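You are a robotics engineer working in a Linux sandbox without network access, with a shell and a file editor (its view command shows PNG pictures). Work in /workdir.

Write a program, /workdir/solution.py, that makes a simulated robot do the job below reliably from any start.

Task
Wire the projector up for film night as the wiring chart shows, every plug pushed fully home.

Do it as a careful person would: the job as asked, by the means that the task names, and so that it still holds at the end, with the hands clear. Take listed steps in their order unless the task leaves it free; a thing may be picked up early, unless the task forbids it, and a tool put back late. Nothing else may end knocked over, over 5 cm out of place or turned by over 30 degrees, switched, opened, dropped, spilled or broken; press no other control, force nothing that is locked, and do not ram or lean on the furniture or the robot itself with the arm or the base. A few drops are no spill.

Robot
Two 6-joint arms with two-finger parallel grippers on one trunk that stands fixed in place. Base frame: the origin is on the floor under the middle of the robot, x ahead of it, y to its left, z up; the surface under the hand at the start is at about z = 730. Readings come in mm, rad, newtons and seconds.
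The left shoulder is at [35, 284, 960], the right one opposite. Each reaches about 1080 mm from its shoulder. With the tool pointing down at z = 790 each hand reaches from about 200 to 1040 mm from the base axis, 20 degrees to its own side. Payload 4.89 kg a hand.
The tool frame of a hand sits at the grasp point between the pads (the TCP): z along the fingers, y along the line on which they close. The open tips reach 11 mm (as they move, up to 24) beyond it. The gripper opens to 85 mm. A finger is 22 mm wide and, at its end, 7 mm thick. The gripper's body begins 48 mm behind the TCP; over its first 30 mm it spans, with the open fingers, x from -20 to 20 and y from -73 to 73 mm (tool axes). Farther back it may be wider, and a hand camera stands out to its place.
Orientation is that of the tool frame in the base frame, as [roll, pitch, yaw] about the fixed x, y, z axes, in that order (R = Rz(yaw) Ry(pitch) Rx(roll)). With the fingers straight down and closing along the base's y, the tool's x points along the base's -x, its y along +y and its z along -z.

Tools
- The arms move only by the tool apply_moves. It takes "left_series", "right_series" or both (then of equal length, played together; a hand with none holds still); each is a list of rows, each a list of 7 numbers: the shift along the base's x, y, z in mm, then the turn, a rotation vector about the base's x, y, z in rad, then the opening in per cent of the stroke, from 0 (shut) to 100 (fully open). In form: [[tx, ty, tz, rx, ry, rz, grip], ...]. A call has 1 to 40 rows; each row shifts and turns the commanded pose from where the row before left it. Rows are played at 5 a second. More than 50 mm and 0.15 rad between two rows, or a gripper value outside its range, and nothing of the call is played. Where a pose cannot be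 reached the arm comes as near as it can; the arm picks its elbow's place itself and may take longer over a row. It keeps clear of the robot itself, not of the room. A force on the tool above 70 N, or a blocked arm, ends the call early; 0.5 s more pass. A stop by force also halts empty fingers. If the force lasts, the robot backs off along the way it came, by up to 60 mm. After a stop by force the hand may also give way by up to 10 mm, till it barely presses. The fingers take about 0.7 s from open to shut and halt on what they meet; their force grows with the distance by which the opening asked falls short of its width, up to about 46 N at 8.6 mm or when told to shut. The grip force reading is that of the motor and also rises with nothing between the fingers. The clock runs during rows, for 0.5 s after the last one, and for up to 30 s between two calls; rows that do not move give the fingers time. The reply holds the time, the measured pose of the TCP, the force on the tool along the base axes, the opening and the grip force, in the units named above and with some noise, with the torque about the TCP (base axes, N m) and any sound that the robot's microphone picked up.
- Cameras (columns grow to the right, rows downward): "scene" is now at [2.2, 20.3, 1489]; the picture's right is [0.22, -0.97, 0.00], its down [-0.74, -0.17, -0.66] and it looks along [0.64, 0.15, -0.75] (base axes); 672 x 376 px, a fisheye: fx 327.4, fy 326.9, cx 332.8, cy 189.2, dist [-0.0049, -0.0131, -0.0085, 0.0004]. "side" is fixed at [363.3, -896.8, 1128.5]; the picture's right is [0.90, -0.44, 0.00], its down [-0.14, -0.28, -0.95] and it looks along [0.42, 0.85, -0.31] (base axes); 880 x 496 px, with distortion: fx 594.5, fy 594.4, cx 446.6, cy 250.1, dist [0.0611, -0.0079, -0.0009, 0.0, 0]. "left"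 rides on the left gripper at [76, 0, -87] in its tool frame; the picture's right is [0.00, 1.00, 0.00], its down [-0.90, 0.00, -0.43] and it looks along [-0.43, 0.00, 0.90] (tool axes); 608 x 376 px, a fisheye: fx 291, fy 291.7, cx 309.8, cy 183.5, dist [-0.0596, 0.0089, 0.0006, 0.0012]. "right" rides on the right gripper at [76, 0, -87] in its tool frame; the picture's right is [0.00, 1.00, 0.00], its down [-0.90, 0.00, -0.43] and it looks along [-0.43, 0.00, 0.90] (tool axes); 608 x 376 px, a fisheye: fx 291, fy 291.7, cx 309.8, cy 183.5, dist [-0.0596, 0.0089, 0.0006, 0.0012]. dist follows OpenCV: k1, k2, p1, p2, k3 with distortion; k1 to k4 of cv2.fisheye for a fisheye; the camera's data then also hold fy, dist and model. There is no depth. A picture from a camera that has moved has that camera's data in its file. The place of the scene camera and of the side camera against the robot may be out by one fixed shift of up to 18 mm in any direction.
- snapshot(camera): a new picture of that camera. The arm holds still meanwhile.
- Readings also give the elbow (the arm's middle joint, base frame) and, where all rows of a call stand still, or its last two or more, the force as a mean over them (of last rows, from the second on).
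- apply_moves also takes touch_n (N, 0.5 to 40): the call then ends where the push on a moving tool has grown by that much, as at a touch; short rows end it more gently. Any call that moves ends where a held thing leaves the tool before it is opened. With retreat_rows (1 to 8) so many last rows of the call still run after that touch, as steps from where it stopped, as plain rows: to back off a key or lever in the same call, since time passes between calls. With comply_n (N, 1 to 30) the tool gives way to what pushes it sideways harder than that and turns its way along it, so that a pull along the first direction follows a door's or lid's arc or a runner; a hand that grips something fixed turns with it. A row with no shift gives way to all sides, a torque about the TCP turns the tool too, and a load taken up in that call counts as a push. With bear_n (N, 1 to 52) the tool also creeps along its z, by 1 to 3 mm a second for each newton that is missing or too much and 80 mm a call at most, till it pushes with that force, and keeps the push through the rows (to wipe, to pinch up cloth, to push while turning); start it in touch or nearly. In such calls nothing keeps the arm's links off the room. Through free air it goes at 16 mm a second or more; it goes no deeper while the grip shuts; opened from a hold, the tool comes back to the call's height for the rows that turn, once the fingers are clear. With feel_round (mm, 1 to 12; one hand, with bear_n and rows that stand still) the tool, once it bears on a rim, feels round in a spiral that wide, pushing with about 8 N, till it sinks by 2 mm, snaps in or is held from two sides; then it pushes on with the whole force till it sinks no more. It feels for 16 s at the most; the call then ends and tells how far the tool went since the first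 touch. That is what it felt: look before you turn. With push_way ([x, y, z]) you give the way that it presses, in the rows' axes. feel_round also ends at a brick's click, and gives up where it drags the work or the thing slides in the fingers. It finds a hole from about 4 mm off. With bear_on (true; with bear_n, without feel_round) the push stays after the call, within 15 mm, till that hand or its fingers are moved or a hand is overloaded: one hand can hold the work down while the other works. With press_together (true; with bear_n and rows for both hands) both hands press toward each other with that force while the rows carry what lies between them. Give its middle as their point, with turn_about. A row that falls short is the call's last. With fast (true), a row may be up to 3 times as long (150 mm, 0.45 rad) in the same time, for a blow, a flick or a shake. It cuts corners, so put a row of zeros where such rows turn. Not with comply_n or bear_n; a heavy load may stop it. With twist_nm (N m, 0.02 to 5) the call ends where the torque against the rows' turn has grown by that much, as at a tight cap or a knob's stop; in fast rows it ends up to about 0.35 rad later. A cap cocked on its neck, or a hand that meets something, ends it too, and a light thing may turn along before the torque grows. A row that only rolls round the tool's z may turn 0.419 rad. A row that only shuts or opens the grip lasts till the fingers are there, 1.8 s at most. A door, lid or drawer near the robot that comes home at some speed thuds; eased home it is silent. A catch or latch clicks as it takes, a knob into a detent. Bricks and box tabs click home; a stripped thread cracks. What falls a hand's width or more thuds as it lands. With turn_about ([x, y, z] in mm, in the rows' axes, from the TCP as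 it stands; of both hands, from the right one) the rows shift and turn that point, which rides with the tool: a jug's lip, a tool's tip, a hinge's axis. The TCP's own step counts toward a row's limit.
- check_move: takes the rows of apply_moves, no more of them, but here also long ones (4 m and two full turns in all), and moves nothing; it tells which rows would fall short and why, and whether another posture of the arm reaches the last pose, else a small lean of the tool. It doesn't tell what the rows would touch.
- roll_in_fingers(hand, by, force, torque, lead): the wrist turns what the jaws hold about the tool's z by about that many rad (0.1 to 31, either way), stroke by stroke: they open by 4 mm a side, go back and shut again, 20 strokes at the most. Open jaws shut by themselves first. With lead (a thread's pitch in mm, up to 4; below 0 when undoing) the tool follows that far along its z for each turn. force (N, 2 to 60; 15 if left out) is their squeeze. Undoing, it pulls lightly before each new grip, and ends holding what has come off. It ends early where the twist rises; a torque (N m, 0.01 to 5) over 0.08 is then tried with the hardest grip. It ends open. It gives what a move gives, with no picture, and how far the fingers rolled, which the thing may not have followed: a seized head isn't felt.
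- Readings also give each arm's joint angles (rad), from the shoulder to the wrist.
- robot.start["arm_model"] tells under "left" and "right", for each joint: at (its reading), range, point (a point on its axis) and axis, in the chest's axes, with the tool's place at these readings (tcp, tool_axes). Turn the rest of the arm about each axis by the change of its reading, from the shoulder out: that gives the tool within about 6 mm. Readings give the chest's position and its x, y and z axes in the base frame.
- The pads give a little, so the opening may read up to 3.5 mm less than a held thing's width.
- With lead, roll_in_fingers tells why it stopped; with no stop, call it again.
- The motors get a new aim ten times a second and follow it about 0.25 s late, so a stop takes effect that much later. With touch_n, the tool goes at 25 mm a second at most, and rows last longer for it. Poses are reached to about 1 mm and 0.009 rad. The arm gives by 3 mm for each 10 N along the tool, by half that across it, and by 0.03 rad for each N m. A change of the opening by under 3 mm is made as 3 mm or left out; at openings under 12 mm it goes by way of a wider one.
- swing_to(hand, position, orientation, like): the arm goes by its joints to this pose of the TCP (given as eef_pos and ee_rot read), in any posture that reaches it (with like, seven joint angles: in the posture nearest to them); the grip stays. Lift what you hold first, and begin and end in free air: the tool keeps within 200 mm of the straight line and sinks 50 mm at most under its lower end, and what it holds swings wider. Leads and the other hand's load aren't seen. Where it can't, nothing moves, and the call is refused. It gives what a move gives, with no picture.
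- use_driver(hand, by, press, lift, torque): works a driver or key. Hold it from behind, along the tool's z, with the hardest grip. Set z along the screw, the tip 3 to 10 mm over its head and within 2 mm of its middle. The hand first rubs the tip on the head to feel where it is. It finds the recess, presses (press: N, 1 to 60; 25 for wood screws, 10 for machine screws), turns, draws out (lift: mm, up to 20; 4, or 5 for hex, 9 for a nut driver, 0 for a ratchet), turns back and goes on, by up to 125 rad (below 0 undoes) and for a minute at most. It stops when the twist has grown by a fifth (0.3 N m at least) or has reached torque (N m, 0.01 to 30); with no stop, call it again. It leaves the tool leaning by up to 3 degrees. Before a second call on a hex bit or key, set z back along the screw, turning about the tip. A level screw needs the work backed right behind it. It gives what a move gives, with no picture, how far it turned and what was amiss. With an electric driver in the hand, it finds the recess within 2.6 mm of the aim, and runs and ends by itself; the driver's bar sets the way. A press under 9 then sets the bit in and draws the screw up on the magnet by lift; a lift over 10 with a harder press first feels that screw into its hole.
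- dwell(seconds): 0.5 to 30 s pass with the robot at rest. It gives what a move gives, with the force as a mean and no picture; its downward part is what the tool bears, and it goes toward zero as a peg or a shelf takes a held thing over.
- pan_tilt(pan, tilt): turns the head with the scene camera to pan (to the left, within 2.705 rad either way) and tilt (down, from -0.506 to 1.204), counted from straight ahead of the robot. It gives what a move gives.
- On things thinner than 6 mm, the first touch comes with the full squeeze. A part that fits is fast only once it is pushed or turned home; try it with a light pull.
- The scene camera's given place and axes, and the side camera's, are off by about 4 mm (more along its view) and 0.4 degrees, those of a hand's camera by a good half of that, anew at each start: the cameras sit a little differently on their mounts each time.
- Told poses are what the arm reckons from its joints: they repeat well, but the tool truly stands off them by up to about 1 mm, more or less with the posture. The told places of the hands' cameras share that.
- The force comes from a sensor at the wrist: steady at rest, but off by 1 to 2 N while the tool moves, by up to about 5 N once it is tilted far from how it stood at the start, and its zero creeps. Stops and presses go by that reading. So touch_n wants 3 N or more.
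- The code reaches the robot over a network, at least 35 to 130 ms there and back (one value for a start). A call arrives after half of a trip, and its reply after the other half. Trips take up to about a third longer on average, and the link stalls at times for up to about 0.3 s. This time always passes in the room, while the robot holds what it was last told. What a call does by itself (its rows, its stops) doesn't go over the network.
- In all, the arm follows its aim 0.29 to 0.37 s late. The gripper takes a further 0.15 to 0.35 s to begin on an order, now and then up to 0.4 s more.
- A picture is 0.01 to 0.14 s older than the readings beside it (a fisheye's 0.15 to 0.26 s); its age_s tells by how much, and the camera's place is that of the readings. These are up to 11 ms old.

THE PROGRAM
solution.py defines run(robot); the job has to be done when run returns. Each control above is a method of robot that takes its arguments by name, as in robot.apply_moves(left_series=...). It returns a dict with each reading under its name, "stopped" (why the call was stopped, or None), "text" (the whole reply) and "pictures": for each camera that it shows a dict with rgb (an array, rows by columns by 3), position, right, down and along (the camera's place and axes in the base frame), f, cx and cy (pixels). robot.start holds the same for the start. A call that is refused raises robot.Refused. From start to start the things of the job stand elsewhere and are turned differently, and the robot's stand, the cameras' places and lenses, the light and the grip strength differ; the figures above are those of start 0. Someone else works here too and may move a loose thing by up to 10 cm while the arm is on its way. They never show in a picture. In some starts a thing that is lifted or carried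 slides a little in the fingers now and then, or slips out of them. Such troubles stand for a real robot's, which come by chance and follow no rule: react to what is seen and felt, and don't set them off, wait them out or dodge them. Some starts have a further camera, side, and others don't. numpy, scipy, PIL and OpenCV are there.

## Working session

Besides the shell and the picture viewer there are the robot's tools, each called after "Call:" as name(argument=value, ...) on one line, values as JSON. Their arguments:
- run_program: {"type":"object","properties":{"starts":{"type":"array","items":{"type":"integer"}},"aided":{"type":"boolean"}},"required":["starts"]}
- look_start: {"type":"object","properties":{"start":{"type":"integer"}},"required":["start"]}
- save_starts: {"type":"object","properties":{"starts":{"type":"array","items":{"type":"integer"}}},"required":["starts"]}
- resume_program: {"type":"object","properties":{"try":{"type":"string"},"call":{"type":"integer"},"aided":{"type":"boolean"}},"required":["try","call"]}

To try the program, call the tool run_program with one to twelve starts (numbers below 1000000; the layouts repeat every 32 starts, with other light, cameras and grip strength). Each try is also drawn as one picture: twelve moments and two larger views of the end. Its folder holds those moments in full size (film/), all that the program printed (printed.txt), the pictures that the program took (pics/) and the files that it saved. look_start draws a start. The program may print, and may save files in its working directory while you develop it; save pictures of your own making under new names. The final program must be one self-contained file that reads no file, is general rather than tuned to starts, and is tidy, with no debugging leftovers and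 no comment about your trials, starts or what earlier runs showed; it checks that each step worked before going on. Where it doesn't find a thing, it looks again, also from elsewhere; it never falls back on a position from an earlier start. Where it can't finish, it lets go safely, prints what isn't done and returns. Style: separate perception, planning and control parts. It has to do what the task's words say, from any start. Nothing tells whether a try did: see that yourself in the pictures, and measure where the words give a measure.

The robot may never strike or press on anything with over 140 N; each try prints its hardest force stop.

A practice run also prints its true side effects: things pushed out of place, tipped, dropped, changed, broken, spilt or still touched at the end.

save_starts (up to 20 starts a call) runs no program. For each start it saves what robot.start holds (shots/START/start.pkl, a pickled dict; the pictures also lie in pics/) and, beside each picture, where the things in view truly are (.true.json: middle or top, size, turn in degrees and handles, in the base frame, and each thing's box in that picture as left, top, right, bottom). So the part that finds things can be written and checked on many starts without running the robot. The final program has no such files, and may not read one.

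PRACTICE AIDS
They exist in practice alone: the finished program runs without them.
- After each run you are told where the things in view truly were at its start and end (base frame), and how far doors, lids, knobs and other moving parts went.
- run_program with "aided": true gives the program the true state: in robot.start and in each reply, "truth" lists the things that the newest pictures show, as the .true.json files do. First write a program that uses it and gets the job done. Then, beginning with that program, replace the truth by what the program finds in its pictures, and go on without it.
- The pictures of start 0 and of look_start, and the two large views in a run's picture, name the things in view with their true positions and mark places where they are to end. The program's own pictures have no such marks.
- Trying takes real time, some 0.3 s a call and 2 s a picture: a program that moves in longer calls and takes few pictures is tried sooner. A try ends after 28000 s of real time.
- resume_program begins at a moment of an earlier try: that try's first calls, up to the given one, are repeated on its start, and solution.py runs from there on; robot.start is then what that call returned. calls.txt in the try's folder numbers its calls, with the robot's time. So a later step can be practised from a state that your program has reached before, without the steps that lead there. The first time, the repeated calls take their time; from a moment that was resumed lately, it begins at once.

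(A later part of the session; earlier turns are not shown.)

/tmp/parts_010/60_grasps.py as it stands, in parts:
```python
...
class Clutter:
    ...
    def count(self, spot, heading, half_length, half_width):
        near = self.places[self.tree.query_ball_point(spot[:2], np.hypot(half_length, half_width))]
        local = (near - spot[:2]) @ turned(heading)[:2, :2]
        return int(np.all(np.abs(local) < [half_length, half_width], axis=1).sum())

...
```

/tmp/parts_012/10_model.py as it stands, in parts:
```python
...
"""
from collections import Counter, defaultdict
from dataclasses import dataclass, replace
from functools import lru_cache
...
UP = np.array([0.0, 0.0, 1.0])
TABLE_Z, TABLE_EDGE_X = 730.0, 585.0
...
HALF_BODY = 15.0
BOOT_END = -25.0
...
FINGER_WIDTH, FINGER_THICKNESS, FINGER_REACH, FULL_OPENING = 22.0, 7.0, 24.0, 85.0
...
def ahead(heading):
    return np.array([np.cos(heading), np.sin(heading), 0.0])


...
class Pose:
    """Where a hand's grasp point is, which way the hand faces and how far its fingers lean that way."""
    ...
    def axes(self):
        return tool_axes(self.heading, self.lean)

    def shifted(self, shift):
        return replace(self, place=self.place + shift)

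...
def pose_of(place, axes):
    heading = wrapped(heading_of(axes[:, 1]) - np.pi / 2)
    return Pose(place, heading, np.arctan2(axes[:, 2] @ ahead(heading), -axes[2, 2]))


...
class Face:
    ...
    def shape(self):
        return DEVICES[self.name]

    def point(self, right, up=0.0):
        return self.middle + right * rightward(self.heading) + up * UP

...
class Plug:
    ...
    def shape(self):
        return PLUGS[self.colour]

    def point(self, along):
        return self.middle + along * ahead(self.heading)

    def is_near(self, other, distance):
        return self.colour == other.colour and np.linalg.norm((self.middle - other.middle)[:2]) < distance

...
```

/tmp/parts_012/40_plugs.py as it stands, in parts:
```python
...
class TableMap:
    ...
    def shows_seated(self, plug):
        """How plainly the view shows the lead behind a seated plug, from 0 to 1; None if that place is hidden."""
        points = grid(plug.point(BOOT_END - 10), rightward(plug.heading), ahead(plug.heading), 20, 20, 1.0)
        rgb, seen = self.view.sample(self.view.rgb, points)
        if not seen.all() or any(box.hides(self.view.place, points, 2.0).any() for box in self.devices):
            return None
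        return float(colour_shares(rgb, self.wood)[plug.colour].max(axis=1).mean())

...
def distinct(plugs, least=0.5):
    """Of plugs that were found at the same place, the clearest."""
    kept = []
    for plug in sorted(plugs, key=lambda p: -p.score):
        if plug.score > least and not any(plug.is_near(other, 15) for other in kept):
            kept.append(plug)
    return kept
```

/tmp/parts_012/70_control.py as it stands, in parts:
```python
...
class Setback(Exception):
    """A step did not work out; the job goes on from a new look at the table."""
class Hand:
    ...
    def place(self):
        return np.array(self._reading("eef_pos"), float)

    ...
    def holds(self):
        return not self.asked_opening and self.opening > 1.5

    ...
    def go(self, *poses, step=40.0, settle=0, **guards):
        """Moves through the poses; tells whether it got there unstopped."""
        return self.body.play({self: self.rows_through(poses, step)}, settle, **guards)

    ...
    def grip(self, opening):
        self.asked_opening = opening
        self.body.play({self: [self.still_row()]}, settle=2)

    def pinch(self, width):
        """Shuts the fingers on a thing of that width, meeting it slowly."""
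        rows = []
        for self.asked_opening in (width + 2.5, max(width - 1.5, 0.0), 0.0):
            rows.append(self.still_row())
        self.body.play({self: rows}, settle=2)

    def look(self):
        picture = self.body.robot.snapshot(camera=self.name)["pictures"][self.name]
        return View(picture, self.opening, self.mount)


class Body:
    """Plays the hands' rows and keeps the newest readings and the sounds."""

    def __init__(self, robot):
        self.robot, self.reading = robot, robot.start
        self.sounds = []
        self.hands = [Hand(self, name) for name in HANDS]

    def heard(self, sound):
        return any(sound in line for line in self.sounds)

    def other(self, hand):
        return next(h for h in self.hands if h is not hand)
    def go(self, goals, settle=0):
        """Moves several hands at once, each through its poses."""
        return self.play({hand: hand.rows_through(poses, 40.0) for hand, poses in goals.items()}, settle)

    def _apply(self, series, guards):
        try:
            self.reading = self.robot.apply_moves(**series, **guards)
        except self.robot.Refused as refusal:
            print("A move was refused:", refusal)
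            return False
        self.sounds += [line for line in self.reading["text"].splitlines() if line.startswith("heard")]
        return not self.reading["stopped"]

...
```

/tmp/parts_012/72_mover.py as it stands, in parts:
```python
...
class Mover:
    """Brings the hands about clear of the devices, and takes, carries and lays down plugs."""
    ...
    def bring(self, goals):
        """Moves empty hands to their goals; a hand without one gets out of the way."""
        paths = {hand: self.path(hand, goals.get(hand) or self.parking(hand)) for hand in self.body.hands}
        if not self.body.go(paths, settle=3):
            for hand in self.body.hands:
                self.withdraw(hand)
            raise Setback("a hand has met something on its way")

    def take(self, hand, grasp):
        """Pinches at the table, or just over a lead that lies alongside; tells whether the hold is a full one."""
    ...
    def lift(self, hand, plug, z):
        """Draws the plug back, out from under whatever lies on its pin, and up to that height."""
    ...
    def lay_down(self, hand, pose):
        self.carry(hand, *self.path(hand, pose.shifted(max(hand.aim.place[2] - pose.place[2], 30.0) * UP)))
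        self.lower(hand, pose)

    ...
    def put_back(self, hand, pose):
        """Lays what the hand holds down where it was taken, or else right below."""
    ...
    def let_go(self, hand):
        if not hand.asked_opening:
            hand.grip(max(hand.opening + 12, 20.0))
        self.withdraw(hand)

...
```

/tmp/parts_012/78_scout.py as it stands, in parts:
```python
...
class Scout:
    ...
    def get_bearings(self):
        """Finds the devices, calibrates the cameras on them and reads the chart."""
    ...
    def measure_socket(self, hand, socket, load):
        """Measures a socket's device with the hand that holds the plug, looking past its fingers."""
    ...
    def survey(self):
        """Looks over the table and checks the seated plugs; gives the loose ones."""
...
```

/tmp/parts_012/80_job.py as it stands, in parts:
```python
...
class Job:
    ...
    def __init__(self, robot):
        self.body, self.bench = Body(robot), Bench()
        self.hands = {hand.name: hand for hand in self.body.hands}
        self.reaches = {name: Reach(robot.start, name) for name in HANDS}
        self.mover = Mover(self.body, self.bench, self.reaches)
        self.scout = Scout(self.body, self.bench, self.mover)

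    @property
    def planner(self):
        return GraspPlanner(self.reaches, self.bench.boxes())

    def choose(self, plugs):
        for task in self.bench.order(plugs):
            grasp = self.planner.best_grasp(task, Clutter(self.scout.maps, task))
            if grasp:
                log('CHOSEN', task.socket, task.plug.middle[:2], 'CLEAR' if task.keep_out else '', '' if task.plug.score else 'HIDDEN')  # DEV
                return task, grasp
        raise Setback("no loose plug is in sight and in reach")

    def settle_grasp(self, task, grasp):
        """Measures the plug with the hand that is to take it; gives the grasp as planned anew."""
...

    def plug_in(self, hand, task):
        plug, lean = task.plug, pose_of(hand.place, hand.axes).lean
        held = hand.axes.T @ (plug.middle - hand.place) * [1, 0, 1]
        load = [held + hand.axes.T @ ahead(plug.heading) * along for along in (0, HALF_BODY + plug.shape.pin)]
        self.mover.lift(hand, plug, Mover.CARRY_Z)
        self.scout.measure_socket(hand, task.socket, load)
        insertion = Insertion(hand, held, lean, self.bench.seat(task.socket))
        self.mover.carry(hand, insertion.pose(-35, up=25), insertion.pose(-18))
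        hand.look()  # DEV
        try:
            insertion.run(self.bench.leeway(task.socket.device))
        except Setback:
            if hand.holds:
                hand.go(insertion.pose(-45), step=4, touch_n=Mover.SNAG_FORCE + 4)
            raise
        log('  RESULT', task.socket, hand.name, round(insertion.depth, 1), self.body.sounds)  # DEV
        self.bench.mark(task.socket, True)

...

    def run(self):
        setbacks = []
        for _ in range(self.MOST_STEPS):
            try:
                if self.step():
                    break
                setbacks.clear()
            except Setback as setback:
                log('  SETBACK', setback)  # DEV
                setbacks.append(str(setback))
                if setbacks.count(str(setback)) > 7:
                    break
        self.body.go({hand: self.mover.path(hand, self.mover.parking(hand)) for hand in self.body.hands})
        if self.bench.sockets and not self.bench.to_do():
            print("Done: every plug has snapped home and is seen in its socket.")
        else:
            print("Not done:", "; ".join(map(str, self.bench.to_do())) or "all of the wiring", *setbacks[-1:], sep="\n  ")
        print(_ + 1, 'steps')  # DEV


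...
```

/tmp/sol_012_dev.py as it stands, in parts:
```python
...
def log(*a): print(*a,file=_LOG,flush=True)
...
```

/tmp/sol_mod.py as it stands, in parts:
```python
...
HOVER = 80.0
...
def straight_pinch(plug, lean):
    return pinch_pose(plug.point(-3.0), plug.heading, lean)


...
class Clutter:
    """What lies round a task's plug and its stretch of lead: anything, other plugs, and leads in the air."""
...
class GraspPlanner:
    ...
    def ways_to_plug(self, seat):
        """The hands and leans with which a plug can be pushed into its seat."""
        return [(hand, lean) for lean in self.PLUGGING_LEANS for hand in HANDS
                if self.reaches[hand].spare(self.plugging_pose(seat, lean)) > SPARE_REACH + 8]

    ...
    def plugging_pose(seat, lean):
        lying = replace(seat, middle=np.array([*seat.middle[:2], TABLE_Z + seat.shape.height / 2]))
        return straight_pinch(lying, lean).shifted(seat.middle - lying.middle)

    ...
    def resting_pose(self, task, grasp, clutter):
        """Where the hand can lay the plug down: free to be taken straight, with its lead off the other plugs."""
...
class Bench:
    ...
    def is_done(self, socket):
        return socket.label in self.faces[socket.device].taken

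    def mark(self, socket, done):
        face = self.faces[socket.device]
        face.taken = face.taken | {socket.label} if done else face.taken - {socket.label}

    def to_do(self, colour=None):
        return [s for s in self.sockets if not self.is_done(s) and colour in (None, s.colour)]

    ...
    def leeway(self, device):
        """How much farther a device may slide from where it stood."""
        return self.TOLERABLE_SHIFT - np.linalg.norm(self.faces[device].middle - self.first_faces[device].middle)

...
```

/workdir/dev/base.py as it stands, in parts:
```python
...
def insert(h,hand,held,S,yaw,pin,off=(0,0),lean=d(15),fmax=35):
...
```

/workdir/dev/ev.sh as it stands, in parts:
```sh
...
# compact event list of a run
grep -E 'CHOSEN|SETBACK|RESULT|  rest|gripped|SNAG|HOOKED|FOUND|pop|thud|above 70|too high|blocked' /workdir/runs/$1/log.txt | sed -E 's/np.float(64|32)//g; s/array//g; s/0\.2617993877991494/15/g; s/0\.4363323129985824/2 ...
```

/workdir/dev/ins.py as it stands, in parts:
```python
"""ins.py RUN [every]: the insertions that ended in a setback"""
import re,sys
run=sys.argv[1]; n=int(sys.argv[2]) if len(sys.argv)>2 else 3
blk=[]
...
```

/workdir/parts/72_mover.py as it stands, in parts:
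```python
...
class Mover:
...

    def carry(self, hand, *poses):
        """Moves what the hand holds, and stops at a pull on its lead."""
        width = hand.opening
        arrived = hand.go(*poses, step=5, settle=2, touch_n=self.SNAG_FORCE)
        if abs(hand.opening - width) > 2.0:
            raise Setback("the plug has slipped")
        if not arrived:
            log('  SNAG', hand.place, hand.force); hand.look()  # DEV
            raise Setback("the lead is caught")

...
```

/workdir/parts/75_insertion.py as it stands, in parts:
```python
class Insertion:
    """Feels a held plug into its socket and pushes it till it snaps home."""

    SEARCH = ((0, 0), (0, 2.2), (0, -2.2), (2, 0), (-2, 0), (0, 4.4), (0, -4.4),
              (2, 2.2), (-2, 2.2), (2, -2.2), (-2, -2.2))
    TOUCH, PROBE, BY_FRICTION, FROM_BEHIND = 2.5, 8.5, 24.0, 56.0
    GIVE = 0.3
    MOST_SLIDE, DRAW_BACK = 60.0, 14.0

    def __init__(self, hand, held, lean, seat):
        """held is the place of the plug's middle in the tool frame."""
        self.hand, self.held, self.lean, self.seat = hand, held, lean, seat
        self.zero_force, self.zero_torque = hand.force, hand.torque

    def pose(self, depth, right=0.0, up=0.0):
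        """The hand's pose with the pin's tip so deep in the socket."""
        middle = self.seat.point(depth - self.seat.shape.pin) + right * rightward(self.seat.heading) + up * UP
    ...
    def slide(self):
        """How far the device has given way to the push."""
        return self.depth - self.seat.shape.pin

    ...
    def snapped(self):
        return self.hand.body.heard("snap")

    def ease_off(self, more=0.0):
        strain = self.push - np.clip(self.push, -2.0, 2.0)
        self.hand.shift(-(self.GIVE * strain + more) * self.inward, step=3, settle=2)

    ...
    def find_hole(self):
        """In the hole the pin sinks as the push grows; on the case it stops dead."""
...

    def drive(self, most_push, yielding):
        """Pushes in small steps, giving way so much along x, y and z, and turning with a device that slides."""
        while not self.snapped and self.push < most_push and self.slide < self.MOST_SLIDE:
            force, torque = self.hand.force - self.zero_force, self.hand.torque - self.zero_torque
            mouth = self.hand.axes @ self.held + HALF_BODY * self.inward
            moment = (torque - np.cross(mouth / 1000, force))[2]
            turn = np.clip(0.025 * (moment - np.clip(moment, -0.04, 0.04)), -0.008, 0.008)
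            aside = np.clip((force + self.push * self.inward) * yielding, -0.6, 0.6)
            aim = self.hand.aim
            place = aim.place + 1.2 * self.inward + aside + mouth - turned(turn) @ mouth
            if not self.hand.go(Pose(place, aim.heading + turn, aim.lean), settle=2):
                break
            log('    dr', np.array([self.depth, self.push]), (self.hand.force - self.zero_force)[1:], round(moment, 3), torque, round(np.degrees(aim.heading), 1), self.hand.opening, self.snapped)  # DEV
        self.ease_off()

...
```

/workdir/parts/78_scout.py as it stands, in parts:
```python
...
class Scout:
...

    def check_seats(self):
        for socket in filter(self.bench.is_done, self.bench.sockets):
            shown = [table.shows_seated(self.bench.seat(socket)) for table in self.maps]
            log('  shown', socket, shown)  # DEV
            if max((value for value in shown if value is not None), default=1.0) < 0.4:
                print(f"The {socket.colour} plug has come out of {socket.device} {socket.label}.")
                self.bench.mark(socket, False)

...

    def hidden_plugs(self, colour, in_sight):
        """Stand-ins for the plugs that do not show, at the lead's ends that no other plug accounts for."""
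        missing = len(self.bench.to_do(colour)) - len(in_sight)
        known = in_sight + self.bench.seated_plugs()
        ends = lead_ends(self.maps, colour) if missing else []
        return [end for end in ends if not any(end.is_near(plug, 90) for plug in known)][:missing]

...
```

```bash
cd /workdir && cp -r parts /tmp/parts_013 && python - <<'EOF'
import re
def sub(path, old, new):
    s=open(path).read()
    assert s.count(old)==1, (path, old, s.count(old))
    open(path,'w').write(s.replace(old,new))
sub('parts/10_model.py','from collections import Counter','import re\nfrom collections import Counter')
p='parts/70_control.py'
sub(p,'''    """Plays the hands' rows and keeps the newest readings and the sounds."""''','''    """Plays the hands' rows; keeps the newest readings, and the clicks of plugs that snap in or pop out."""''')
sub(p,'        self.sounds = []\n','        self.clicks = []\n')
sub(p,'''    def heard(self, sound):
        return any(sound in line for line in self.sounds)

''','')
sub(p,'''        self.sounds += [line for line in self.reading["text"].splitlines() if line.startswith("heard")]
''','''        self.clicks += re.findall("snap|pop", " ".join(re.findall("(?m)^heard.*", self.reading["text"])))
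''')
p='parts/75_insertion.py'
s=open(p).read()
head=s[:s.index('    def drive(self')]
head=head.replace('''    TOUCH, PROBE, BY_FRICTION, FROM_BEHIND = 2.5, 8.5, 24.0, 56.0
''','''    ROCKING = np.radians([(-3.5, 0), (6, 0), (-3.5, 3), (0, -6), (1, 3)])
    SAG = np.radians(3.0)
    TOUCH, PROBE, BY_FRICTION, FROM_BEHIND = 2.5, 8.5, 24.0, (38.0, 54.0)
''').replace('''        self.zero_force, self.zero_torque = hand.force, hand.torque

''','''        self.zero_force, self.zero_torque = hand.force, hand.torque
        self.earlier_clicks = len(hand.body.clicks)

''',1).replace('''        return self.hand.body.heard("snap")
''','''        return self.hand.body.clicks[self.earlier_clicks:][-1:] == ["snap"]
''')
tail='''    def swung(self, pitch, turn):
        """The hand's aim, turned about the socket's mouth."""
        aim = self.hand.aim
        mouth = self.held + aim.axes.T @ (HALF_BODY * self.inward)
        swung = Pose(aim.place, aim.heading + turn, aim.lean + pitch)
        return swung.shifted((aim.axes - swung.axes) @ mouth)

    def drive(self, most_push):
        """Pushes in small steps, giving way sideways and turning with a device that slides."""
        while not self.snapped and self.push < most_push and self.slide < self.MOST_SLIDE:
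            force, torque = self.hand.force - self.zero_force, self.hand.torque - self.zero_torque
            mouth = self.hand.axes @ self.held + HALF_BODY * self.inward
            moment = (torque - np.cross(mouth / 1000, force))[2]
            turn = np.clip(0.045 * (moment - np.clip(moment, -0.025, 0.025)), -0.008, 0.008)
            aside = np.clip(0.1 * (force + self.push * self.inward), -0.6, 0.6)
            if not self.hand.go(self.swung(0.0, turn).shifted(1.2 * self.inward + aside), settle=2):
                raise Setback("the push has grown too hard")
            log('    dr', np.array([self.depth, self.push]), (self.hand.force - self.zero_force)[1:], round(moment, 3), round(np.degrees(self.hand.aim.heading), 1), self.hand.opening, self.snapped)  # DEV

    def press(self, most_push):
        """Pushes the plug in, and rocks it a little where it binds."""
        self.drive(most_push)
        for pitch, turn in self.ROCKING:
            if not self.snapped:
                self.hand.go(self.swung(pitch, turn), step=2, settle=2)
                log('    rock', np.degrees([pitch, turn]), np.array([self.depth, self.push]), (self.hand.force - self.zero_force)[1:], self.snapped)  # DEV
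                self.drive(most_push)

    def shift_grip(self, shift):
        """Moves the fingers along a plug that its socket holds."""
        hand = self.hand
        self.ease_off()
        hand.grip(self.seat.shape.width + 9)
        hand.shift(shift, step=5, settle=2)
        self.held = self.held - hand.axes.T @ shift
        hand.grip(0.0)
        log('  BEHIND', hand.opening, hand.force - self.zero_force); hand.look()  # DEV

    @property
    def by_body(self):
        return self.hand.opening > self.seat.shape.width - 2

    def take_by_body(self):
        if not self.by_body:
            self.shift_grip(20.0 * self.inward - UP)

    def take_from_behind(self):
        """Takes the half-seated plug by its boot, so that the fingers' edges push on its body, and props it up."""
        hand = self.hand
        edge = hand.axes @ [-FINGER_WIDTH / 2, 0, FINGER_REACH]
        shift = hand.axes @ self.held + (BOOT_END + 2) * self.inward - 3.0 * UP - edge
        for _ in range(3):
            self.shift_grip(shift)
            if hand.holds and not self.by_body:
                hand.go(self.swung(-self.SAG, 0.0), step=2, settle=2)
                return
            shift = -6.0 * (self.inward if hand.holds else UP)
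        raise Setback("the plug is not in its socket")

    def push_home(self):
        self.press(self.BY_FRICTION)
        if not self.snapped:
            self.take_from_behind()
            for most_push in self.FROM_BEHIND:
                self.press(most_push)
        self.ease_off()
        if not self.snapped:
            raise Setback("the plug does not snap home")

    def draw_back(self):
        """Draws the device a little way back by the plug's body, and pushes the plug in again if it comes loose."""
        self.take_by_body()
        goal = self.slide - self.DRAW_BACK
        while self.by_body and self.snapped and self.slide > goal and self.push > -self.BY_FRICTION:
            if not self.hand.shift(-2.0 * self.inward, settle=2):
                break
            log('    back', np.array([self.depth, self.push]), self.hand.opening, self.snapped)  # DEV
        self.push_home()

    def pull_out(self):
        """Draws out a plug that has not gone home; lets go of one that sticks, or snaps home after all."""
        if self.hand.holds and not self.snapped:
            self.take_by_body()
        for _ in range(6):
            if self.hand.holds and not self.snapped and self.push > -self.BY_FRICTION:
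                self.hand.shift(-2.5 * self.inward, settle=2)
        log('  PULLED', self.depth, self.push, self.hand.opening, self.snapped)  # DEV
        if self.snapped or not self.hand.go(self.pose(min(self.depth, 0.0) - 40), step=4, touch_n=12):
            self.ease_off()
            self.hand.grip(self.seat.shape.width + 12)

    def run(self, leeway):
        """Gets the plug home or out again; leeway is how far the device may slide."""
        try:
            if self.depth < 0:
                self.find_hole()
            self.push_home()
            if self.slide > max(leeway, self.DRAW_BACK):
                self.draw_back()
        except Setback:
            self.pull_out()
            if not self.snapped:
                raise
'''
open(p,'w').write(head+tail)

p='parts/78_scout.py'
s=open(p).read()
old=s[s.index('    def check_seats'):s.index('    def hidden_plugs')]
new='''    def shows_plug(self, socket):
        shown = [table.shows_seated(self.bench.seat(socket)) for table in self.maps]
        log('  shown', socket, shown)  # DEV
        return max((value for value in shown if value is not None), default=1.0) > 0.45

    def loose_plugs(self, colour):
        return distinct([plug for table in self.maps for plug in table.plugs(colour)
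                         if not any(plug.is_near(other, 25) for other in self.mistaken)])

    def check_seats(self):
        """A plug that does not show in its socket has come out if a pop was heard or one plug too many lies loose."""
        done = [socket for socket in self.bench.sockets if self.bench.is_done(socket)]
        popped = self.body.clicks.count("snap") - self.body.clicks.count("pop") < len(done)
        for socket in [socket for socket in done if not self.shows_plug(socket)]:
            loose = sum(plug.score > 0.8 for plug in self.loose_plugs(socket.colour))
            if popped or loose > len(self.bench.to_do(socket.colour)):
                print(f"The {socket.colour} plug has come out of {socket.device} {socket.label}.")
                self.bench.mark(socket, False)

    def plugs_in_sight(self, colour):
        return self.loose_plugs(colour)[:len(self.bench.to_do(colour))]

'''
open(p,'w').write(s.replace(old,new))

p='parts/72_mover.py'
sub(p,'''    def carry(self, hand, *poses):''','''    def take_in_socket(self, hand, pose, width):
        """Pinches a plug that sticks out of a socket."""
        hand.asked_opening = width + 14
        self.bring({hand: pose.shifted(-HOVER * pose.axes[:, 2])})
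        if hand.go(pose, step=4, settle=2, touch_n=5):
            hand.pinch(width)
        if not hand.holds or abs(hand.opening - width) > 2.0:
            raise Setback("the fingers did not close on the plug in the socket")

    def carry(self, hand, *poses):''')

p='parts/80_job.py'
s=open(p).read()
old=s[s.index('    def plug_in'):s.index('    def run(self)')]
new='''    def insert(self, insertion, socket):
        self.last_tried = socket
        insertion.run(self.bench.leeway(socket.device))
        log('  RESULT', socket, insertion.hand.name, round(insertion.depth, 1), self.body.clicks[insertion.earlier_clicks:])  # DEV
        self.bench.mark(socket, True)

    def plug_in(self, hand, task):
        plug, lean = task.plug, pose_of(hand.place, hand.axes).lean
        held = hand.axes.T @ (plug.middle - hand.place) * [1, 0, 1]
        load = [held + hand.axes.T @ ahead(plug.heading) * along for along in (0, HALF_BODY + plug.shape.pin)]
        self.mover.lift(hand, plug, Mover.CARRY_Z)
        self.scout.measure_socket(hand, task.socket, load)
        insertion = Insertion(hand, held, lean, self.bench.seat(task.socket))
        self.mover.carry(hand, insertion.pose(-35, up=25), insertion.pose(-18))
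        hand.look()  # DEV
        self.insert(insertion, task.socket)

    def shift(self, hand, task, grasp):
        rest = self.planner.resting_pose(task, grasp, Clutter(self.scout.maps, task))
        log('  rest', rest.place, round(np.degrees(rest.heading)))  # DEV
        self.mover.lift(hand, task.plug, hand.place[2] + min(40 + grasp.back / 2, 100))
        self.mover.lay_down(hand, rest)

    @contextmanager
    def letting_go(self, hand, rest):
        """Leaves the hand empty and clear; after a setback it first lays what it holds down at the rest."""
        try:
            yield
        except Setback:
            if hand.holds:
                self.mover.put_back(hand, rest)
            raise
        finally:
            self.mover.let_go(hand)
            hand.look()  # DEV

    def handle(self, task, grasp):
        """Takes a plug, and plugs it in or lays it down in a better place."""
        hand = self.hands[grasp.hand]
        task.tries[grasp.style] += 1
        self.scout.mistaken.clear()
        with self.letting_go(hand, grasp.pose):
            full_hold = self.mover.take(hand, grasp)
            hand.look()  # DEV
            if full_hold and grasp.for_plugging:
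                self.plug_in(hand, task)
            else:
                self.shift(hand, task, grasp)

    def finish_off(self, socket):
        """Pushes home a plug that was left part way in its socket."""
        log('CHOSEN', socket, 'FINISH')  # DEV
        seat = self.bench.seat(socket)
        name, lean = self.planner.ways_to_plug(seat)[0]
        hand, plug = self.hands[name], replace(seat, middle=seat.point(-4.0) - 1.5 * UP)
        pose = self.planner.plugging_pose(plug, lean)
        with self.letting_go(hand, straight_pinch(seat.lying_at(seat.point(-110)), lean)):
            self.mover.take_in_socket(hand, pose, plug.shape.width)
            self.insert(Insertion(hand, pose.axes.T @ (plug.middle - pose.place), lean, seat), socket)

    def step(self):
        """Does the next thing; tells whether a look over the table has shown the job done."""
        if not self.bench.sockets:
            self.scout.get_bearings()
        plugs = self.scout.survey()
        if not self.bench.to_do():
            return True
        in_doubt = self.last_tried if self.last_tried in self.bench.to_do() else None
        if in_doubt and self.scout.shows_plug(in_doubt) and not self.scout.all_in_sight(in_doubt.colour, plugs):
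            self.finish_off(in_doubt)
        else:
            task, grasp = self.choose(plugs)
            self.handle(task, self.settle_grasp(task, grasp))
        return False

'''
s=s.replace(old,new).replace('''        self.scout = Scout(self.body, self.bench, self.mover)
''','''        self.scout = Scout(self.body, self.bench, self.mover)
        self.last_tried = None
''')
open(p,'w').write(s)
EOF
grep -n "def distinct" -A12 parts/40_plugs.py; grep -n "plug.shape.height / 2\|shape.height / 2\|height / 2" parts/*.py | cut -c1-170
```

```text
165:def distinct(plugs, least=0.5):
166-    """Of plugs that were found at the same place, the clearest."""
167-    kept = []
168-    for plug in sorted(plugs, key=lambda p: -p.score):
169-        if plug.score > least and not any(plug.is_near(other, 15) for other in kept):
170-            kept.append(plug)
171-    return kept
parts/10_model.py:250:        across, up = self.shape.width / 2, self.shape.height / 2
parts/30_sockets.py:28:    return Mark(0.0, 0.0, 2 * round(width / 2) + 8.0, 2 * round(height / 2) + 8.0)
parts/30_sockets.py:54:        outside = np.maximum(np.abs(right) - width / 2, np.abs(up) - height / 2)
parts/40_plugs.py:53:        length = HALF_BODY + shape.height / 2 * slant[0] * (0.7 if shape.round else 1.0)
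parts/40_plugs.py:78:                place = np.array([*middles[np.argmax(scores)], TABLE_Z + PLUGS[colour].height / 2])
parts/60_grasps.py:169:        lying = replace(seat, middle=np.array([*seat.middle[:2], TABLE_Z + seat.shape.height / 2]))
parts/60_grasps.py:225:            middle = np.array([*plug.middle[:2], TABLE_Z + plug.shape.height / 2]) + shift
```

```bash
cd /workdir && python - <<'EOF'
def sub(path, old, new):
    s=open(path).read()
    assert s.count(old)==1, (path, old, s.count(old))
    open(path,'w').write(s.replace(old,new))
sub('parts/10_model.py','from dataclasses import','from contextlib import contextmanager\nfrom dataclasses import')
sub('parts/10_model.py','''    def is_near(self, other, distance):''','''    def lying_at(self, place):
        return replace(self, middle=np.array([*place[:2], TABLE_Z + self.shape.height / 2]))

    def is_near(self, other, distance):''')
sub('parts/60_grasps.py','''        lying = replace(seat, middle=np.array([*seat.middle[:2], TABLE_Z + seat.shape.height / 2]))
''','''        lying = seat.lying_at(seat.middle)
''')
sub('parts/60_grasps.py','''            middle = np.array([*plug.middle[:2], TABLE_Z + plug.shape.height / 2]) + shift
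''','''            middle = plug.lying_at(plug.middle + shift).middle
''')
p='parts/80_job.py'
sub(p,'        self.last_tried = None\n','        self.doubts = Counter()\n')
sub(p,'        self.last_tried = socket\n','        self.doubts[socket] = 2\n')
sub(p,'''        in_doubt = self.last_tried if self.last_tried in self.bench.to_do() else None
        if in_doubt and self.scout.shows_plug(in_doubt) and not self.scout.all_in_sight(in_doubt.colour, plugs):
            self.finish_off(in_doubt)
''','''        unfinished = [socket for socket in self.bench.to_do() if self.is_part_way_in(socket, plugs)]
        if unfinished:
            self.finish_off(unfinished[0])
''')
sub(p,'''    def finish_off(self, socket):
        """Pushes home a plug that was left part way in its socket."""
''','''    def is_part_way_in(self, socket, plugs):
        """Whether a plug that was tried in the socket shows there and is missing among the loose ones."""
        in_sight = sum(plug.score > 0 for plug in plugs if plug.colour == socket.colour)
        missing = in_sight < len(self.bench.to_do(socket.colour))
        return self.doubts[socket] > 0 and missing and self.scout.shows_plug(socket)

    def finish_off(self, socket):
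        """Pushes home a plug that was left part way in its socket."""
        self.doubts[socket] -= 1
''')
sub('parts/75_insertion.py','''        if self.hand.holds and not self.snapped:
            self.take_by_body()
''','''        if self.hand.holds and not self.snapped and self.depth > 3:
            self.take_by_body()
''')
EOF
sed -n '/class Insertion/,/def probe/p' parts/75_insertion.py | head -50
cat > /tmp/extra.py <<'EOF'

# forced troubles: leave every third plug part way in; pull every other third out again
_ph=Insertion.push_home; _n=[0]
def _ph2(self):
    if not self.snapped and not getattr(self,'_seen',False):
        self._seen=True; _n[0]+=1
        if _n[0]%4==1:
            log('  FORCED leave'); self.ease_off(); self.hand.grip(self.seat.shape.width+12); raise Setback('forced leave')
        if _n[0]%4==3:
            log('  FORCED pull'); self.take_from_behind(); raise Setback('forced pull')
        if _n[0]%4==0:
            self.BY_FRICTION=9.0
    _ph(self)
Insertion.push_home=_ph2
EOF
dev/build.sh /tmp/extra.py
```

```text
class Insertion:
    """Feels a held plug into its socket and pushes it till it snaps home."""

    SEARCH = ((0, 0), (0, 2.2), (0, -2.2), (2, 0), (-2, 0), (0, 4.4), (0, -4.4),
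              (2, 2.2), (-2, 2.2), (2, -2.2), (-2, -2.2))
    ROCKING = np.radians([(-3.5, 0), (6, 0), (-3.5, 3), (0, -6), (1, 3)])
    SAG = np.radians(3.0)
    TOUCH, PROBE, BY_FRICTION, FROM_BEHIND = 2.5, 8.5, 24.0, (38.0, 54.0)
    GIVE = 0.3
    MOST_SLIDE, DRAW_BACK = 60.0, 14.0

    def __init__(self, hand, held, lean, seat):
        """held is the place of the plug's middle in the tool frame."""
        self.hand, self.held, self.lean, self.seat = hand, held, lean, seat
        self.zero_force, self.zero_torque = hand.force, hand.torque
        self.earlier_clicks = len(hand.body.clicks)

    def pose(self, depth, right=0.0, up=0.0):
        """The hand's pose with the pin's tip so deep in the socket."""
        middle = self.seat.point(depth - self.seat.shape.pin) + right * rightward(self.seat.heading) + up * UP
        return Pose(middle - tool_axes(self.seat.heading, self.lean) @ self.held, self.seat.heading, self.lean)

    @property
    def depth(self):
        middle = self.hand.place + self.hand.axes @ self.held
        return self.seat.shape.pin + (middle - self.seat.middle) @ ahead(self.seat.heading)

    @property
    def slide(self):
        """How far the device has given way to the push."""
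        return self.depth - self.seat.shape.pin

    @property
    def inward(self):
        return ahead(self.hand.aim.heading)

    @property
    def push(self):
        return (self.zero_force - self.hand.force) @ self.inward

    @property
    def snapped(self):
        return self.hand.body.clicks[self.earlier_clicks:][-1:] == ["snap"]

    def ease_off(self, more=0.0):
        strain = self.push - np.clip(self.push, -2.0, 2.0)
        self.hand.shift(-(self.GIVE * strain + more) * self.inward, step=3, settle=2)

    def probe(self, start, offset):
2012 solution.py
```

Call:
run_program(starts=[88,89,90,93], aided=true)

```text
start 88: the program ran to its end; ended at 2228 s after 1172 calls; force stops 0; side effects: none; picture: runs/014_start88/film.png
truly, at the start (base frame, mm): red lead middle [796.0, 100.0, 733.0]; red plug middle [786.0, 305.0, 736.0], turned 2.0 degrees; red plug middle [802.0, -105.0, 736.0], turned -178.0 degrees; green lead middle [683.0, 87.0, 734.0]; green plug middle [734.0, 354.0, 735.0], turned -12.0 degrees; green plug middle [619.0, -176.0, 735.0], turned 165.0 degrees; black lead middle [791.0, -128.0, 733.0]; black plug middle [736.0, 110.0, 736.0], turned 13.0 degrees; black plug middle [842.0, -367.0, 736.0], turned -167.0 degrees; blue lead middle [656.0, -67.0, 733.0]; blue plug middle [623.0, 135.0, 737.0], turned 2.0 degrees; blue plug middle [689.0, -269.0, 737.0], turned -179.0 degrees
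truly, at the end (base frame, mm): red lead middle [749.0, 53.0, 749.0]; red plug middle [864.0, 155.0, 782.0], turned -90.0 degrees; red plug middle [806.0, -106.0, 736.0], turned -133.0 degrees; green lead middle [742.0, 74.0, 747.0]; green plug middle [863.0, 279.0, 782.0], turned -89.0 degrees; green plug middle [678.0, -188.0, 739.0], turned 161.0 degrees; black lead middle [699.0, -304.0, 740.0]; black plug middle [735.0, -127.0, 739.0], turned -54.0 degrees; black plug middle [861.0, -397.0, 767.0], turned -89.0 degrees; blue lead middle [735.0, -336.0, 744.0]; blue plug middle [680.0, -145.0, 737.0], turned 14.0 degrees; blue plug middle [866.0, -453.0, 782.0], turned -91.0 degrees
Not done:
  red lead into PROJECTOR POWER; green lead into PROJECTOR AUDIO; black lead into MEDIA PLAYER VIDEO; black lead into PROJECTOR VIDEO 2; blue lead into MODEM LAN
  the plug is not in its socket
33 steps

start 89: the program ran to its end; ended at 1963 s after 1017 calls; force stops 0; side effects: none; picture: runs/014_start89/film.png
truly, at the start (base frame, mm): red lead middle [863.0, 173.0, 733.0]; red plug middle [847.0, 377.0, 736.0], turned 4.0 degrees; red plug middle [874.0, -32.0, 736.0], turned -176.0 degrees; green lead middle [840.0, 26.0, 733.0]; green plug middle [804.0, 295.0, 735.0], turned 7.0 degrees; green plug middle [872.0, -244.0, 735.0], turned -173.0 degrees; black lead middle [784.0, -46.0, 733.0]; black plug middle [778.0, 199.0, 736.0], turned 1.0 degrees; black plug middle [787.0, -290.0, 736.0], turned -179.0 degrees; blue lead middle [675.0, -61.0, 733.0]; blue plug middle [676.0, 145.0, 737.0], turned -1.0 degrees; blue plug middle [670.0, -268.0, 737.0], turned 179.0 degrees; loudspeaker middle [953.0, 352.0, 806.0], turned -91.0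 degrees
truly, at the end (base frame, mm): red lead middle [741.0, 181.0, 752.0]; red plug middle [914.0, 205.0, 782.0], turned 90.0 degrees; red plug middle [710.0, 49.0, 736.0], turned 36.0 degrees; green lead middle [777.0, 178.0, 742.0]; green plug middle [861.0, 355.0, 782.0], turned -92.0 degrees; green plug middle [838.0, -72.0, 736.0], turned -165.0 degrees; black lead middle [797.0, -227.0, 744.0]; black plug middle [908.0, -106.0, 770.0], turned -87.0 degrees; black plug middle [914.0, -346.0, 781.0], turned -92.0 degrees; blue lead middle [817.0, -301.0, 761.0]; blue plug middle [916.0, -199.0, 781.0], turned -90.0 degrees; blue plug middle [916.0, -403.0, 782.0], turned -90.0 degrees
Not done:
  red lead into PROJECTOR POWER; green lead into PROJECTOR AUDIO; black lead into PROJECTOR VIDEO 2
  the plug is not in its socket
24 steps

start 90: the program ran to its end; ended at 1368 s after 707 calls; force stops 0; side effects: none; picture: runs/014_start90/film.png
truly, at the start (base frame, mm): red lead middle [761.0, 56.0, 735.0]; red plug middle [719.0, 256.0, 736.0], turned 7.0 degrees; red plug middle [791.0, -145.0, 736.0], turned 178.0 degrees; green lead middle [695.0, -119.0, 733.0]; green plug middle [686.0, 153.0, 735.0], turned 2.0 degrees; green plug middle [701.0, -391.0, 735.0], turned -178.0 degrees; black lead middle [774.0, -116.0, 733.0]; black plug middle [764.0, 126.0, 736.0], turned 13.0 degrees; black plug middle [772.0, -360.0, 736.0], turned -178.0 degrees; blue lead middle [665.0, -324.0, 733.0]; blue plug middle [640.0, -119.0, 737.0], turned 7.0 degrees; blue plug middle [687.0, -529.0, 737.0], turned -173.0 degrees
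truly, at the end (base frame, mm): red lead middle [756.0, 1.0, 749.0]; red plug middle [864.0, 105.0, 782.0], turned -91.0 degrees; red plug middle [803.0, -172.0, 736.0], turned -148.0 degrees; green lead middle [698.0, 96.0, 743.0]; green plug middle [837.0, 255.0, 782.0], turned -98.0 degrees; green plug middle [691.0, -163.0, 736.0], turned 180.0 degrees; black lead middle [749.0, -270.0, 744.0]; black plug middle [705.0, -32.0, 736.0], turned 6.0 degrees; black plug middle [864.0, -447.0, 782.0], turned -90.0 degrees; blue lead middle [716.0, -403.0, 747.0]; blue plug middle [668.0, -219.0, 737.0], turned -4.0 degrees; blue plug middle [866.0, -503.0, 782.0], turned -90.0 degrees
Not done:
  red lead into PROJECTOR POWER; green lead into PROJECTOR AUDIO; black lead into PROJECTOR VIDEO 2; blue lead into MODEM LAN
  the plug is not where it was seen
21 steps

start 93: the program ran to its end; ended at 2179 s after 1118 calls; force stops 0; side effects: none; picture: runs/014_start93/film.png
truly, at the start (base frame, mm): red lead middle [806.0, 57.0, 733.0]; red plug middle [769.0, 258.0, 736.0], turned 10.0 degrees; red plug middle [840.0, -145.0, 736.0], turned -170.0 degrees; green lead middle [668.0, -41.0, 733.0]; green plug middle [658.0, 231.0, 735.0], turned 2.0 degrees; green plug middle [674.0, -313.0, 735.0], turned -178.0 degrees; black lead middle [733.0, -95.0, 733.0]; black plug middle [744.0, 149.0, 736.0], turned -2.0 degrees; black plug middle [697.0, -335.0, 736.0], turned 169.0 degrees; blue lead middle [730.0, -214.0, 734.0]; blue plug middle [720.0, -13.0, 737.0], turned 18.0 degrees; blue plug middle [713.0, -418.0, 737.0], turned 178.0 degrees; loudspeaker middle [910.0, 304.0, 806.0], turned -86.0 degrees; projector middle [957.0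, -53.0, 776.0], turned -90.0 degrees
truly, at the end (base frame, mm): red lead middle [761.0, 100.0, 758.0]; red plug middle [864.0, 155.0, 781.0], turned 90.0 degrees; red plug middle [864.0, 41.0, 782.0], turned 89.0 degrees; green lead middle [719.0, 134.0, 754.0]; green plug middle [816.0, 298.0, 782.0], turned -86.0 degrees; green plug middle [863.0, -16.0, 782.0], turned -93.0 degrees; black lead middle [747.0, -268.0, 753.0]; black plug middle [856.0, -138.0, 781.0], turned -88.0 degrees; black plug middle [863.0, -396.0, 781.0], turned -93.0 degrees; blue lead middle [778.0, -370.0, 756.0]; blue plug middle [866.0, -249.0, 783.0], turned -91.0 degrees; blue plug middle [865.0, -452.0, 782.0], turned -93.0 degrees
Done: every plug has snapped home and is seen in its socket.
30 steps
```

```bash
cd /workdir; for r in 88 90; do echo == $r; grep -E 'CHOSEN|SETBACK|RESULT|FORCED|BEHIND|PULLED|SNAG|HOOKED|heard: (pop|thud)' runs/014_start$r/log.txt | sed -E 's/np.float(64|32)//g; s/ lead into//; s/\[[^]]*\]//g; s/ +/ /g' | cut -c1-70 | tr '\n' ';' | sed 's/CHOSEN/\n/g' | cut -c1-230; done
```

```text
== 88

 black MEDIA PLAYER VIDEO ;
 black MEDIA PLAYER VIDEO ; FORCED leave; PULLED 5.931317681536996 -0.20253520772928485 32.9 False; SETBACK forced leave;
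 red POWER SUPPLY POWER ;
 red POWER SUPPLY POWER ; RESULT red POWER SUPPLY POWER left 11.5 ;
 green LOUDSPEAKER AUDIO ; FORCED pull; BEHIND 5.5 ; BEHIND 10.8 ; PULLED -5.968991033607697 0.16998944594007206 10.8 False; SETBACK forced pull;
 green LOUDSPEAKER AUDIO ; BEHIND 6.0 ; BEHIND 11.2 ; RESULT green LOUDSPEAKER AUDIO left 55.8 ;
 black MEDIA PLAYER VIDEO ; SETBACK the plug is not where it was seen;
 black MEDIA PLAYER VIDEO FINISH; FORCED leave; PULLED 5.9990099759042845 -0.39872232145950326 32.9 False; SETBACK forced leave;
 black MEDIA PLAYER VIDEO FINISH; BEHIND 0.0 ; BEHIND 0.0 ; BEHIND 6.8 ; PULLED 24.777780775545 0.3003785812992654 0.0 False; SETBACK the push has grown too hard;
 black MEDIA PLAYER VIDEO FINISH; SETBACK the fingers did not close on the plug in the socket;
 black MEDIA PLAYER VIDEO ; SETBACK the plug is not where it was seen;
 black MEDIA PLAYER VIDEO FINISH; SETBACK the fingers did not close on the plug in the socket;
 black MEDIA PLAYER VIDEO HIDDEN;
 black MEDIA PLAYER VIDEO ; FORCED pull; BEHIND 0.0 ; BEHIND 0.0 ; BEHIND 0.0 ; PULLED 5.188842743251254 -0.4004682859690234 0.0 False; SETBACK the plug is not in its socket;
 black MEDIA PLAYER VIDEO FINISH; BEHIND 0.0 ; BEHIND 0.0 ; BEHIND 0.0 ; PULLED 5.21022958191538 -0.4009410419269375 0.0 False; SETBACK the plug is not in its socket;
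 black MEDIA PLAYER VIDEO FINISH; FORCED leave; PULLED 3.7489800668768076 0.10378093016609136 33.6 False; SETBACK forced leave;
 black MEDIA PLAYER VIDEO FINISH; SETBACK the fingers did not close on the plug in the socket;
 black MEDIA PLAYER VIDEO ; SETBACK the plug is not where it was seen;
 black MEDIA PLAYER VIDEO FINISH; SETBACK the fingers did not close on the plug in the socket;
 black MEDIA PLAYER VIDEO HIDDEN;
 blue MEDIA PLAYER LAN ; RESULT blue MEDIA PLAYER LAN right 15.1 ;
 black MEDIA PLAYER VIDEO ;
 black MEDIA PLAYER VIDEO ;
 black MEDIA PLAYER VIDEO ; FORCED pull; BEHIND 0.0 ; BEHIND 0.0 ; BEHIND 0.0 ; PULLED 4.951843744353829 -0.3987231967215019 0.0 False; SETBACK the plug is not in its socket;
 black MEDIA PLAYER VIDEO FINISH; BEHIND 0.0 ; BEHIND 0.0 ; BEHIND 0.0 ; PULLED 5.836288651292888 -0.5029824292077946 0.0 False; SETBACK the plug is not in its socket;
 black MEDIA PLAYER VIDEO FINISH; FORCED leave; PULLED 4.1533084317963445 0.09915029878466604 32.9 False; SETBACK forced leave;
 black MEDIA PLAYER VIDEO FINISH; BEHIND 0.0 ; BEHIND 0.0 ; BEHIND 0.0 ; PULLED 6.633721714822749 -0.19999159362344227 0.0 False; SETBACK the plug is not in its socket;
 black MEDIA PLAYER VIDEO FINISH; FORCED pull; BEHIND 0.0 ; BEHIND 0.0 ; BEHIND 0.0 ; PULLED 4.025017276886651 0.1974517969361967 0.0 False; SETBACK the plug is not in its socket;
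 black MEDIA PLAYER VIDEO FINISH; BEHIND 0.0 ; BEHIND 0.0 ; BEHIND 0.0 ; PULLED 6.600003009677103 -0.000848800633135466 0.0 False; SETBACK the plug is not in its socket;
 black MEDIA PLAYER VIDEO FINISH; FORCED leave; PULLED 4.37299375232392 -0.0008488006331352893 32.9 False; SETBACK forced leave;
 black MEDIA PLAYER VIDEO FINISH; BEHIND 0.0 ; BEHIND 0.0 ; BEHIND 0.0 ; PULLED 7.609353770497558 -0.29999880699369846 0.0 False; SETBACK the plug is not in its socket;
 black MEDIA PLAYER VIDEO FINISH; FORCED pull; BEHIND 0.0 ; BEHIND 0.0 ; BEHIND 0.0 ; PULLED 5.498620292437135 -2.700824484913769 0.0 False; SETBACK the plug is not in its socket;
 black MEDIA PLAYER VIDEO FINISH; BEHIND 0.0 ; BEHIND 0.0 ; BEHIND 0.0 ; PULLED 4.534689223995297 0.39829879640493404 0.0 False; SETBACK the plug is not in its socket;
== 90

 black MEDIA PLAYER VIDEO ; FORCED leave; PULLED 4.236165904407992 0.20004345635365808 32.7 False; SETBACK forced leave;
 black MEDIA PLAYER VIDEO FINISH; BEHIND 0.0 ; BEHIND 0.0 ; BEHIND 0.0 ; PULLED 7.420861092942151 0.4008353751292566 0.0 False; SETBACK the plug is not in its socket;
 black MEDIA PLAYER VIDEO FINISH; FORCED pull; BEHIND 0.0 ; BEHIND 0.0 ; BEHIND 0.0 ; PULLED 4.472090763292027 0.10013041631342062 0.0 False; SETBACK the plug is not in its socket;
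 red POWER SUPPLY POWER ; BEHIND 5.7 ; RESULT red POWER SUPPLY POWER left 12.0 ;
 black MEDIA PLAYER VIDEO FINISH; FORCED leave; PULLED 4.9606876851375175 -0.20004345635365803 32.7 False; SETBACK forced leave;
 black MEDIA PLAYER VIDEO FINISH; SETBACK the fingers did not close on the plug in the socket;
 black MEDIA PLAYER VIDEO ;
 black MEDIA PLAYER VIDEO ; RESULT black MEDIA PLAYER VIDEO right 10.0 ;
 blue MEDIA PLAYER LAN ; FORCED pull; BEHIND 6.0 ; BEHIND 15.9 ; PULLED -4.656899938853805 -0.30112193628019435 15.9 False; SETBACK forced pull;
 blue MEDIA PLAYER LAN ; BEHIND 6.0 ; RESULT blue MEDIA PLAYER LAN right 14.7 ;
 green LOUDSPEAKER AUDIO ; FORCED leave; PULLED 12.43313370037317 -0.3433523315066149 23.7 False; SETBACK forced leave;
 green LOUDSPEAKER AUDIO FINISH; RESULT green LOUDSPEAKER AUDIO left 13.6 ;
 red PROJECTOR POWER ; FORCED pull; BEHIND 6.0 ; BEHIND 12.0 ; PULLED -11.204186123012516 -0.6117814962711408 11.7 False; SETBACK forced pull;
 red PROJECTOR POWER ; SETBACK the plug is not where it was seen;
 red PROJECTOR POWER ; SETBACK the plug is not where it was seen;
 red PROJECTOR POWER HIDDEN; SETBACK the plug is not where it was seen;
 red PROJECTOR POWER HIDDEN; SETBACK the plug is not where it was seen;
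 red PROJECTOR POWER HIDDEN; SETBACK the plug is not where it was seen;
 red PROJECTOR POWER HIDDEN; SETBACK the plug is not where it was seen;
 red PROJECTOR POWER HIDDEN; SETBACK the plug is not where it was seen;
 red PROJECTOR POWER HIDDEN; SETBACK the plug is not where it was seen;
```

```bash
cd /workdir && grep -E 'CHOSEN|SETBACK|survey|close|snap (left|right)|PULLED|SNAG' runs/014_start90/log.txt | tail -52 | head -32 | sed -E 's/np.float(64|32)//g; s/array//g; s/ +/ /g' | cut -c1-260; cat dev/vw.py | head -30
```

```text
#654 snap right view 176
#656 snap left view 177
#657 snap right view 178
survey [('red', ([ 811.55, -187.48]), -70, 0.0), ('green', ([ 690. , -160.58]), -90, (0.85)), ('black', ([704. , -30.54]), 100, (0.79)), ('blue', ([ 667.5 , -218.59]), 88, (0.93))]
CHOSEN red lead into PROJECTOR POWER [ 811.55 -187.48] HIDDEN
#659 snap right view 179
 close [(([ 803.4 , -172.94]), -58, (1.0), 44), (([ 812.51, -186.99]), -63, 0.0, 43), (([792.62, 143.24]), 31, 0.0, 43)] [('TRUE', ([ 803., -172., 736.]), -58, 90)]
#661 snap left view 180
 close [] [('TRUE', ([ 803., -172., 736.]), -58, 90)]
 SETBACK the plug is not where it was seen
#663 snap left view 181
#664 snap right view 182
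#666 snap right view 183
#668 snap left view 184
#669 snap right view 185
#671 snap left view 186
#672 snap right view 187
survey [('red', ([ 812.21, -190.19]), -71, 0.0), ('green', ([ 690. , -160.28]), -90, (0.86)), ('black', ([704. , -31.05]), 100, (0.79)), ('blue', ([ 667.5 , -218.55]), 86, (0.94))]
CHOSEN red lead into PROJECTOR POWER [ 812.21 -190.19] HIDDEN
#674 snap right view 188
 close [(([ 803.7 , -173.19]), -58, (1.0), 44), (([ 811.6 , -186.32]), -64, 0.0, 43), (([788.53, 140.48]), 31, 0.0, 43)] [('TRUE', ([ 803., -172., 736.]), -58, 90)]
#676 snap left view 189
 close [] [('TRUE', ([ 803., -172., 736.]), -58, 90)]
 SETBACK the plug is not where it was seen
#678 snap left view 190
#679 snap right view 191
#681 snap right view 192
#683 snap left view 193
#684 snap right view 194
#686 snap left view 195
#687 snap right view 196
survey [('red', ([ 811.45, -189.13]), -71, 0.0), ('green', ([ 690. , -160.68]), -92, (0.87)), ('black', ([704.5 , -30.72]), 98, (0.8)), ('blue', ([ 667.5 , -218.55]), 86, (0.94))]
import sys; sys.path.insert(0,'/workdir/dev')
from lib import *
ims=[]
for a in sys.argv[1:]:
    run,_,sel=a.partition(':')
    for k in sel.split(','):
        im=bgr(view(run,int(k)).rgb)[::-1,::-1][:, 74:534].copy(); cv2.putText(im,run[4:]+' '+k,(3,370),0,0.45,(0,255,255),1); ims.append(im)
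sheet(ims,3)
```

```bash
cd /workdir && python dev/vw.py 014_start90:179,180,182
```

```text
(no output)
```

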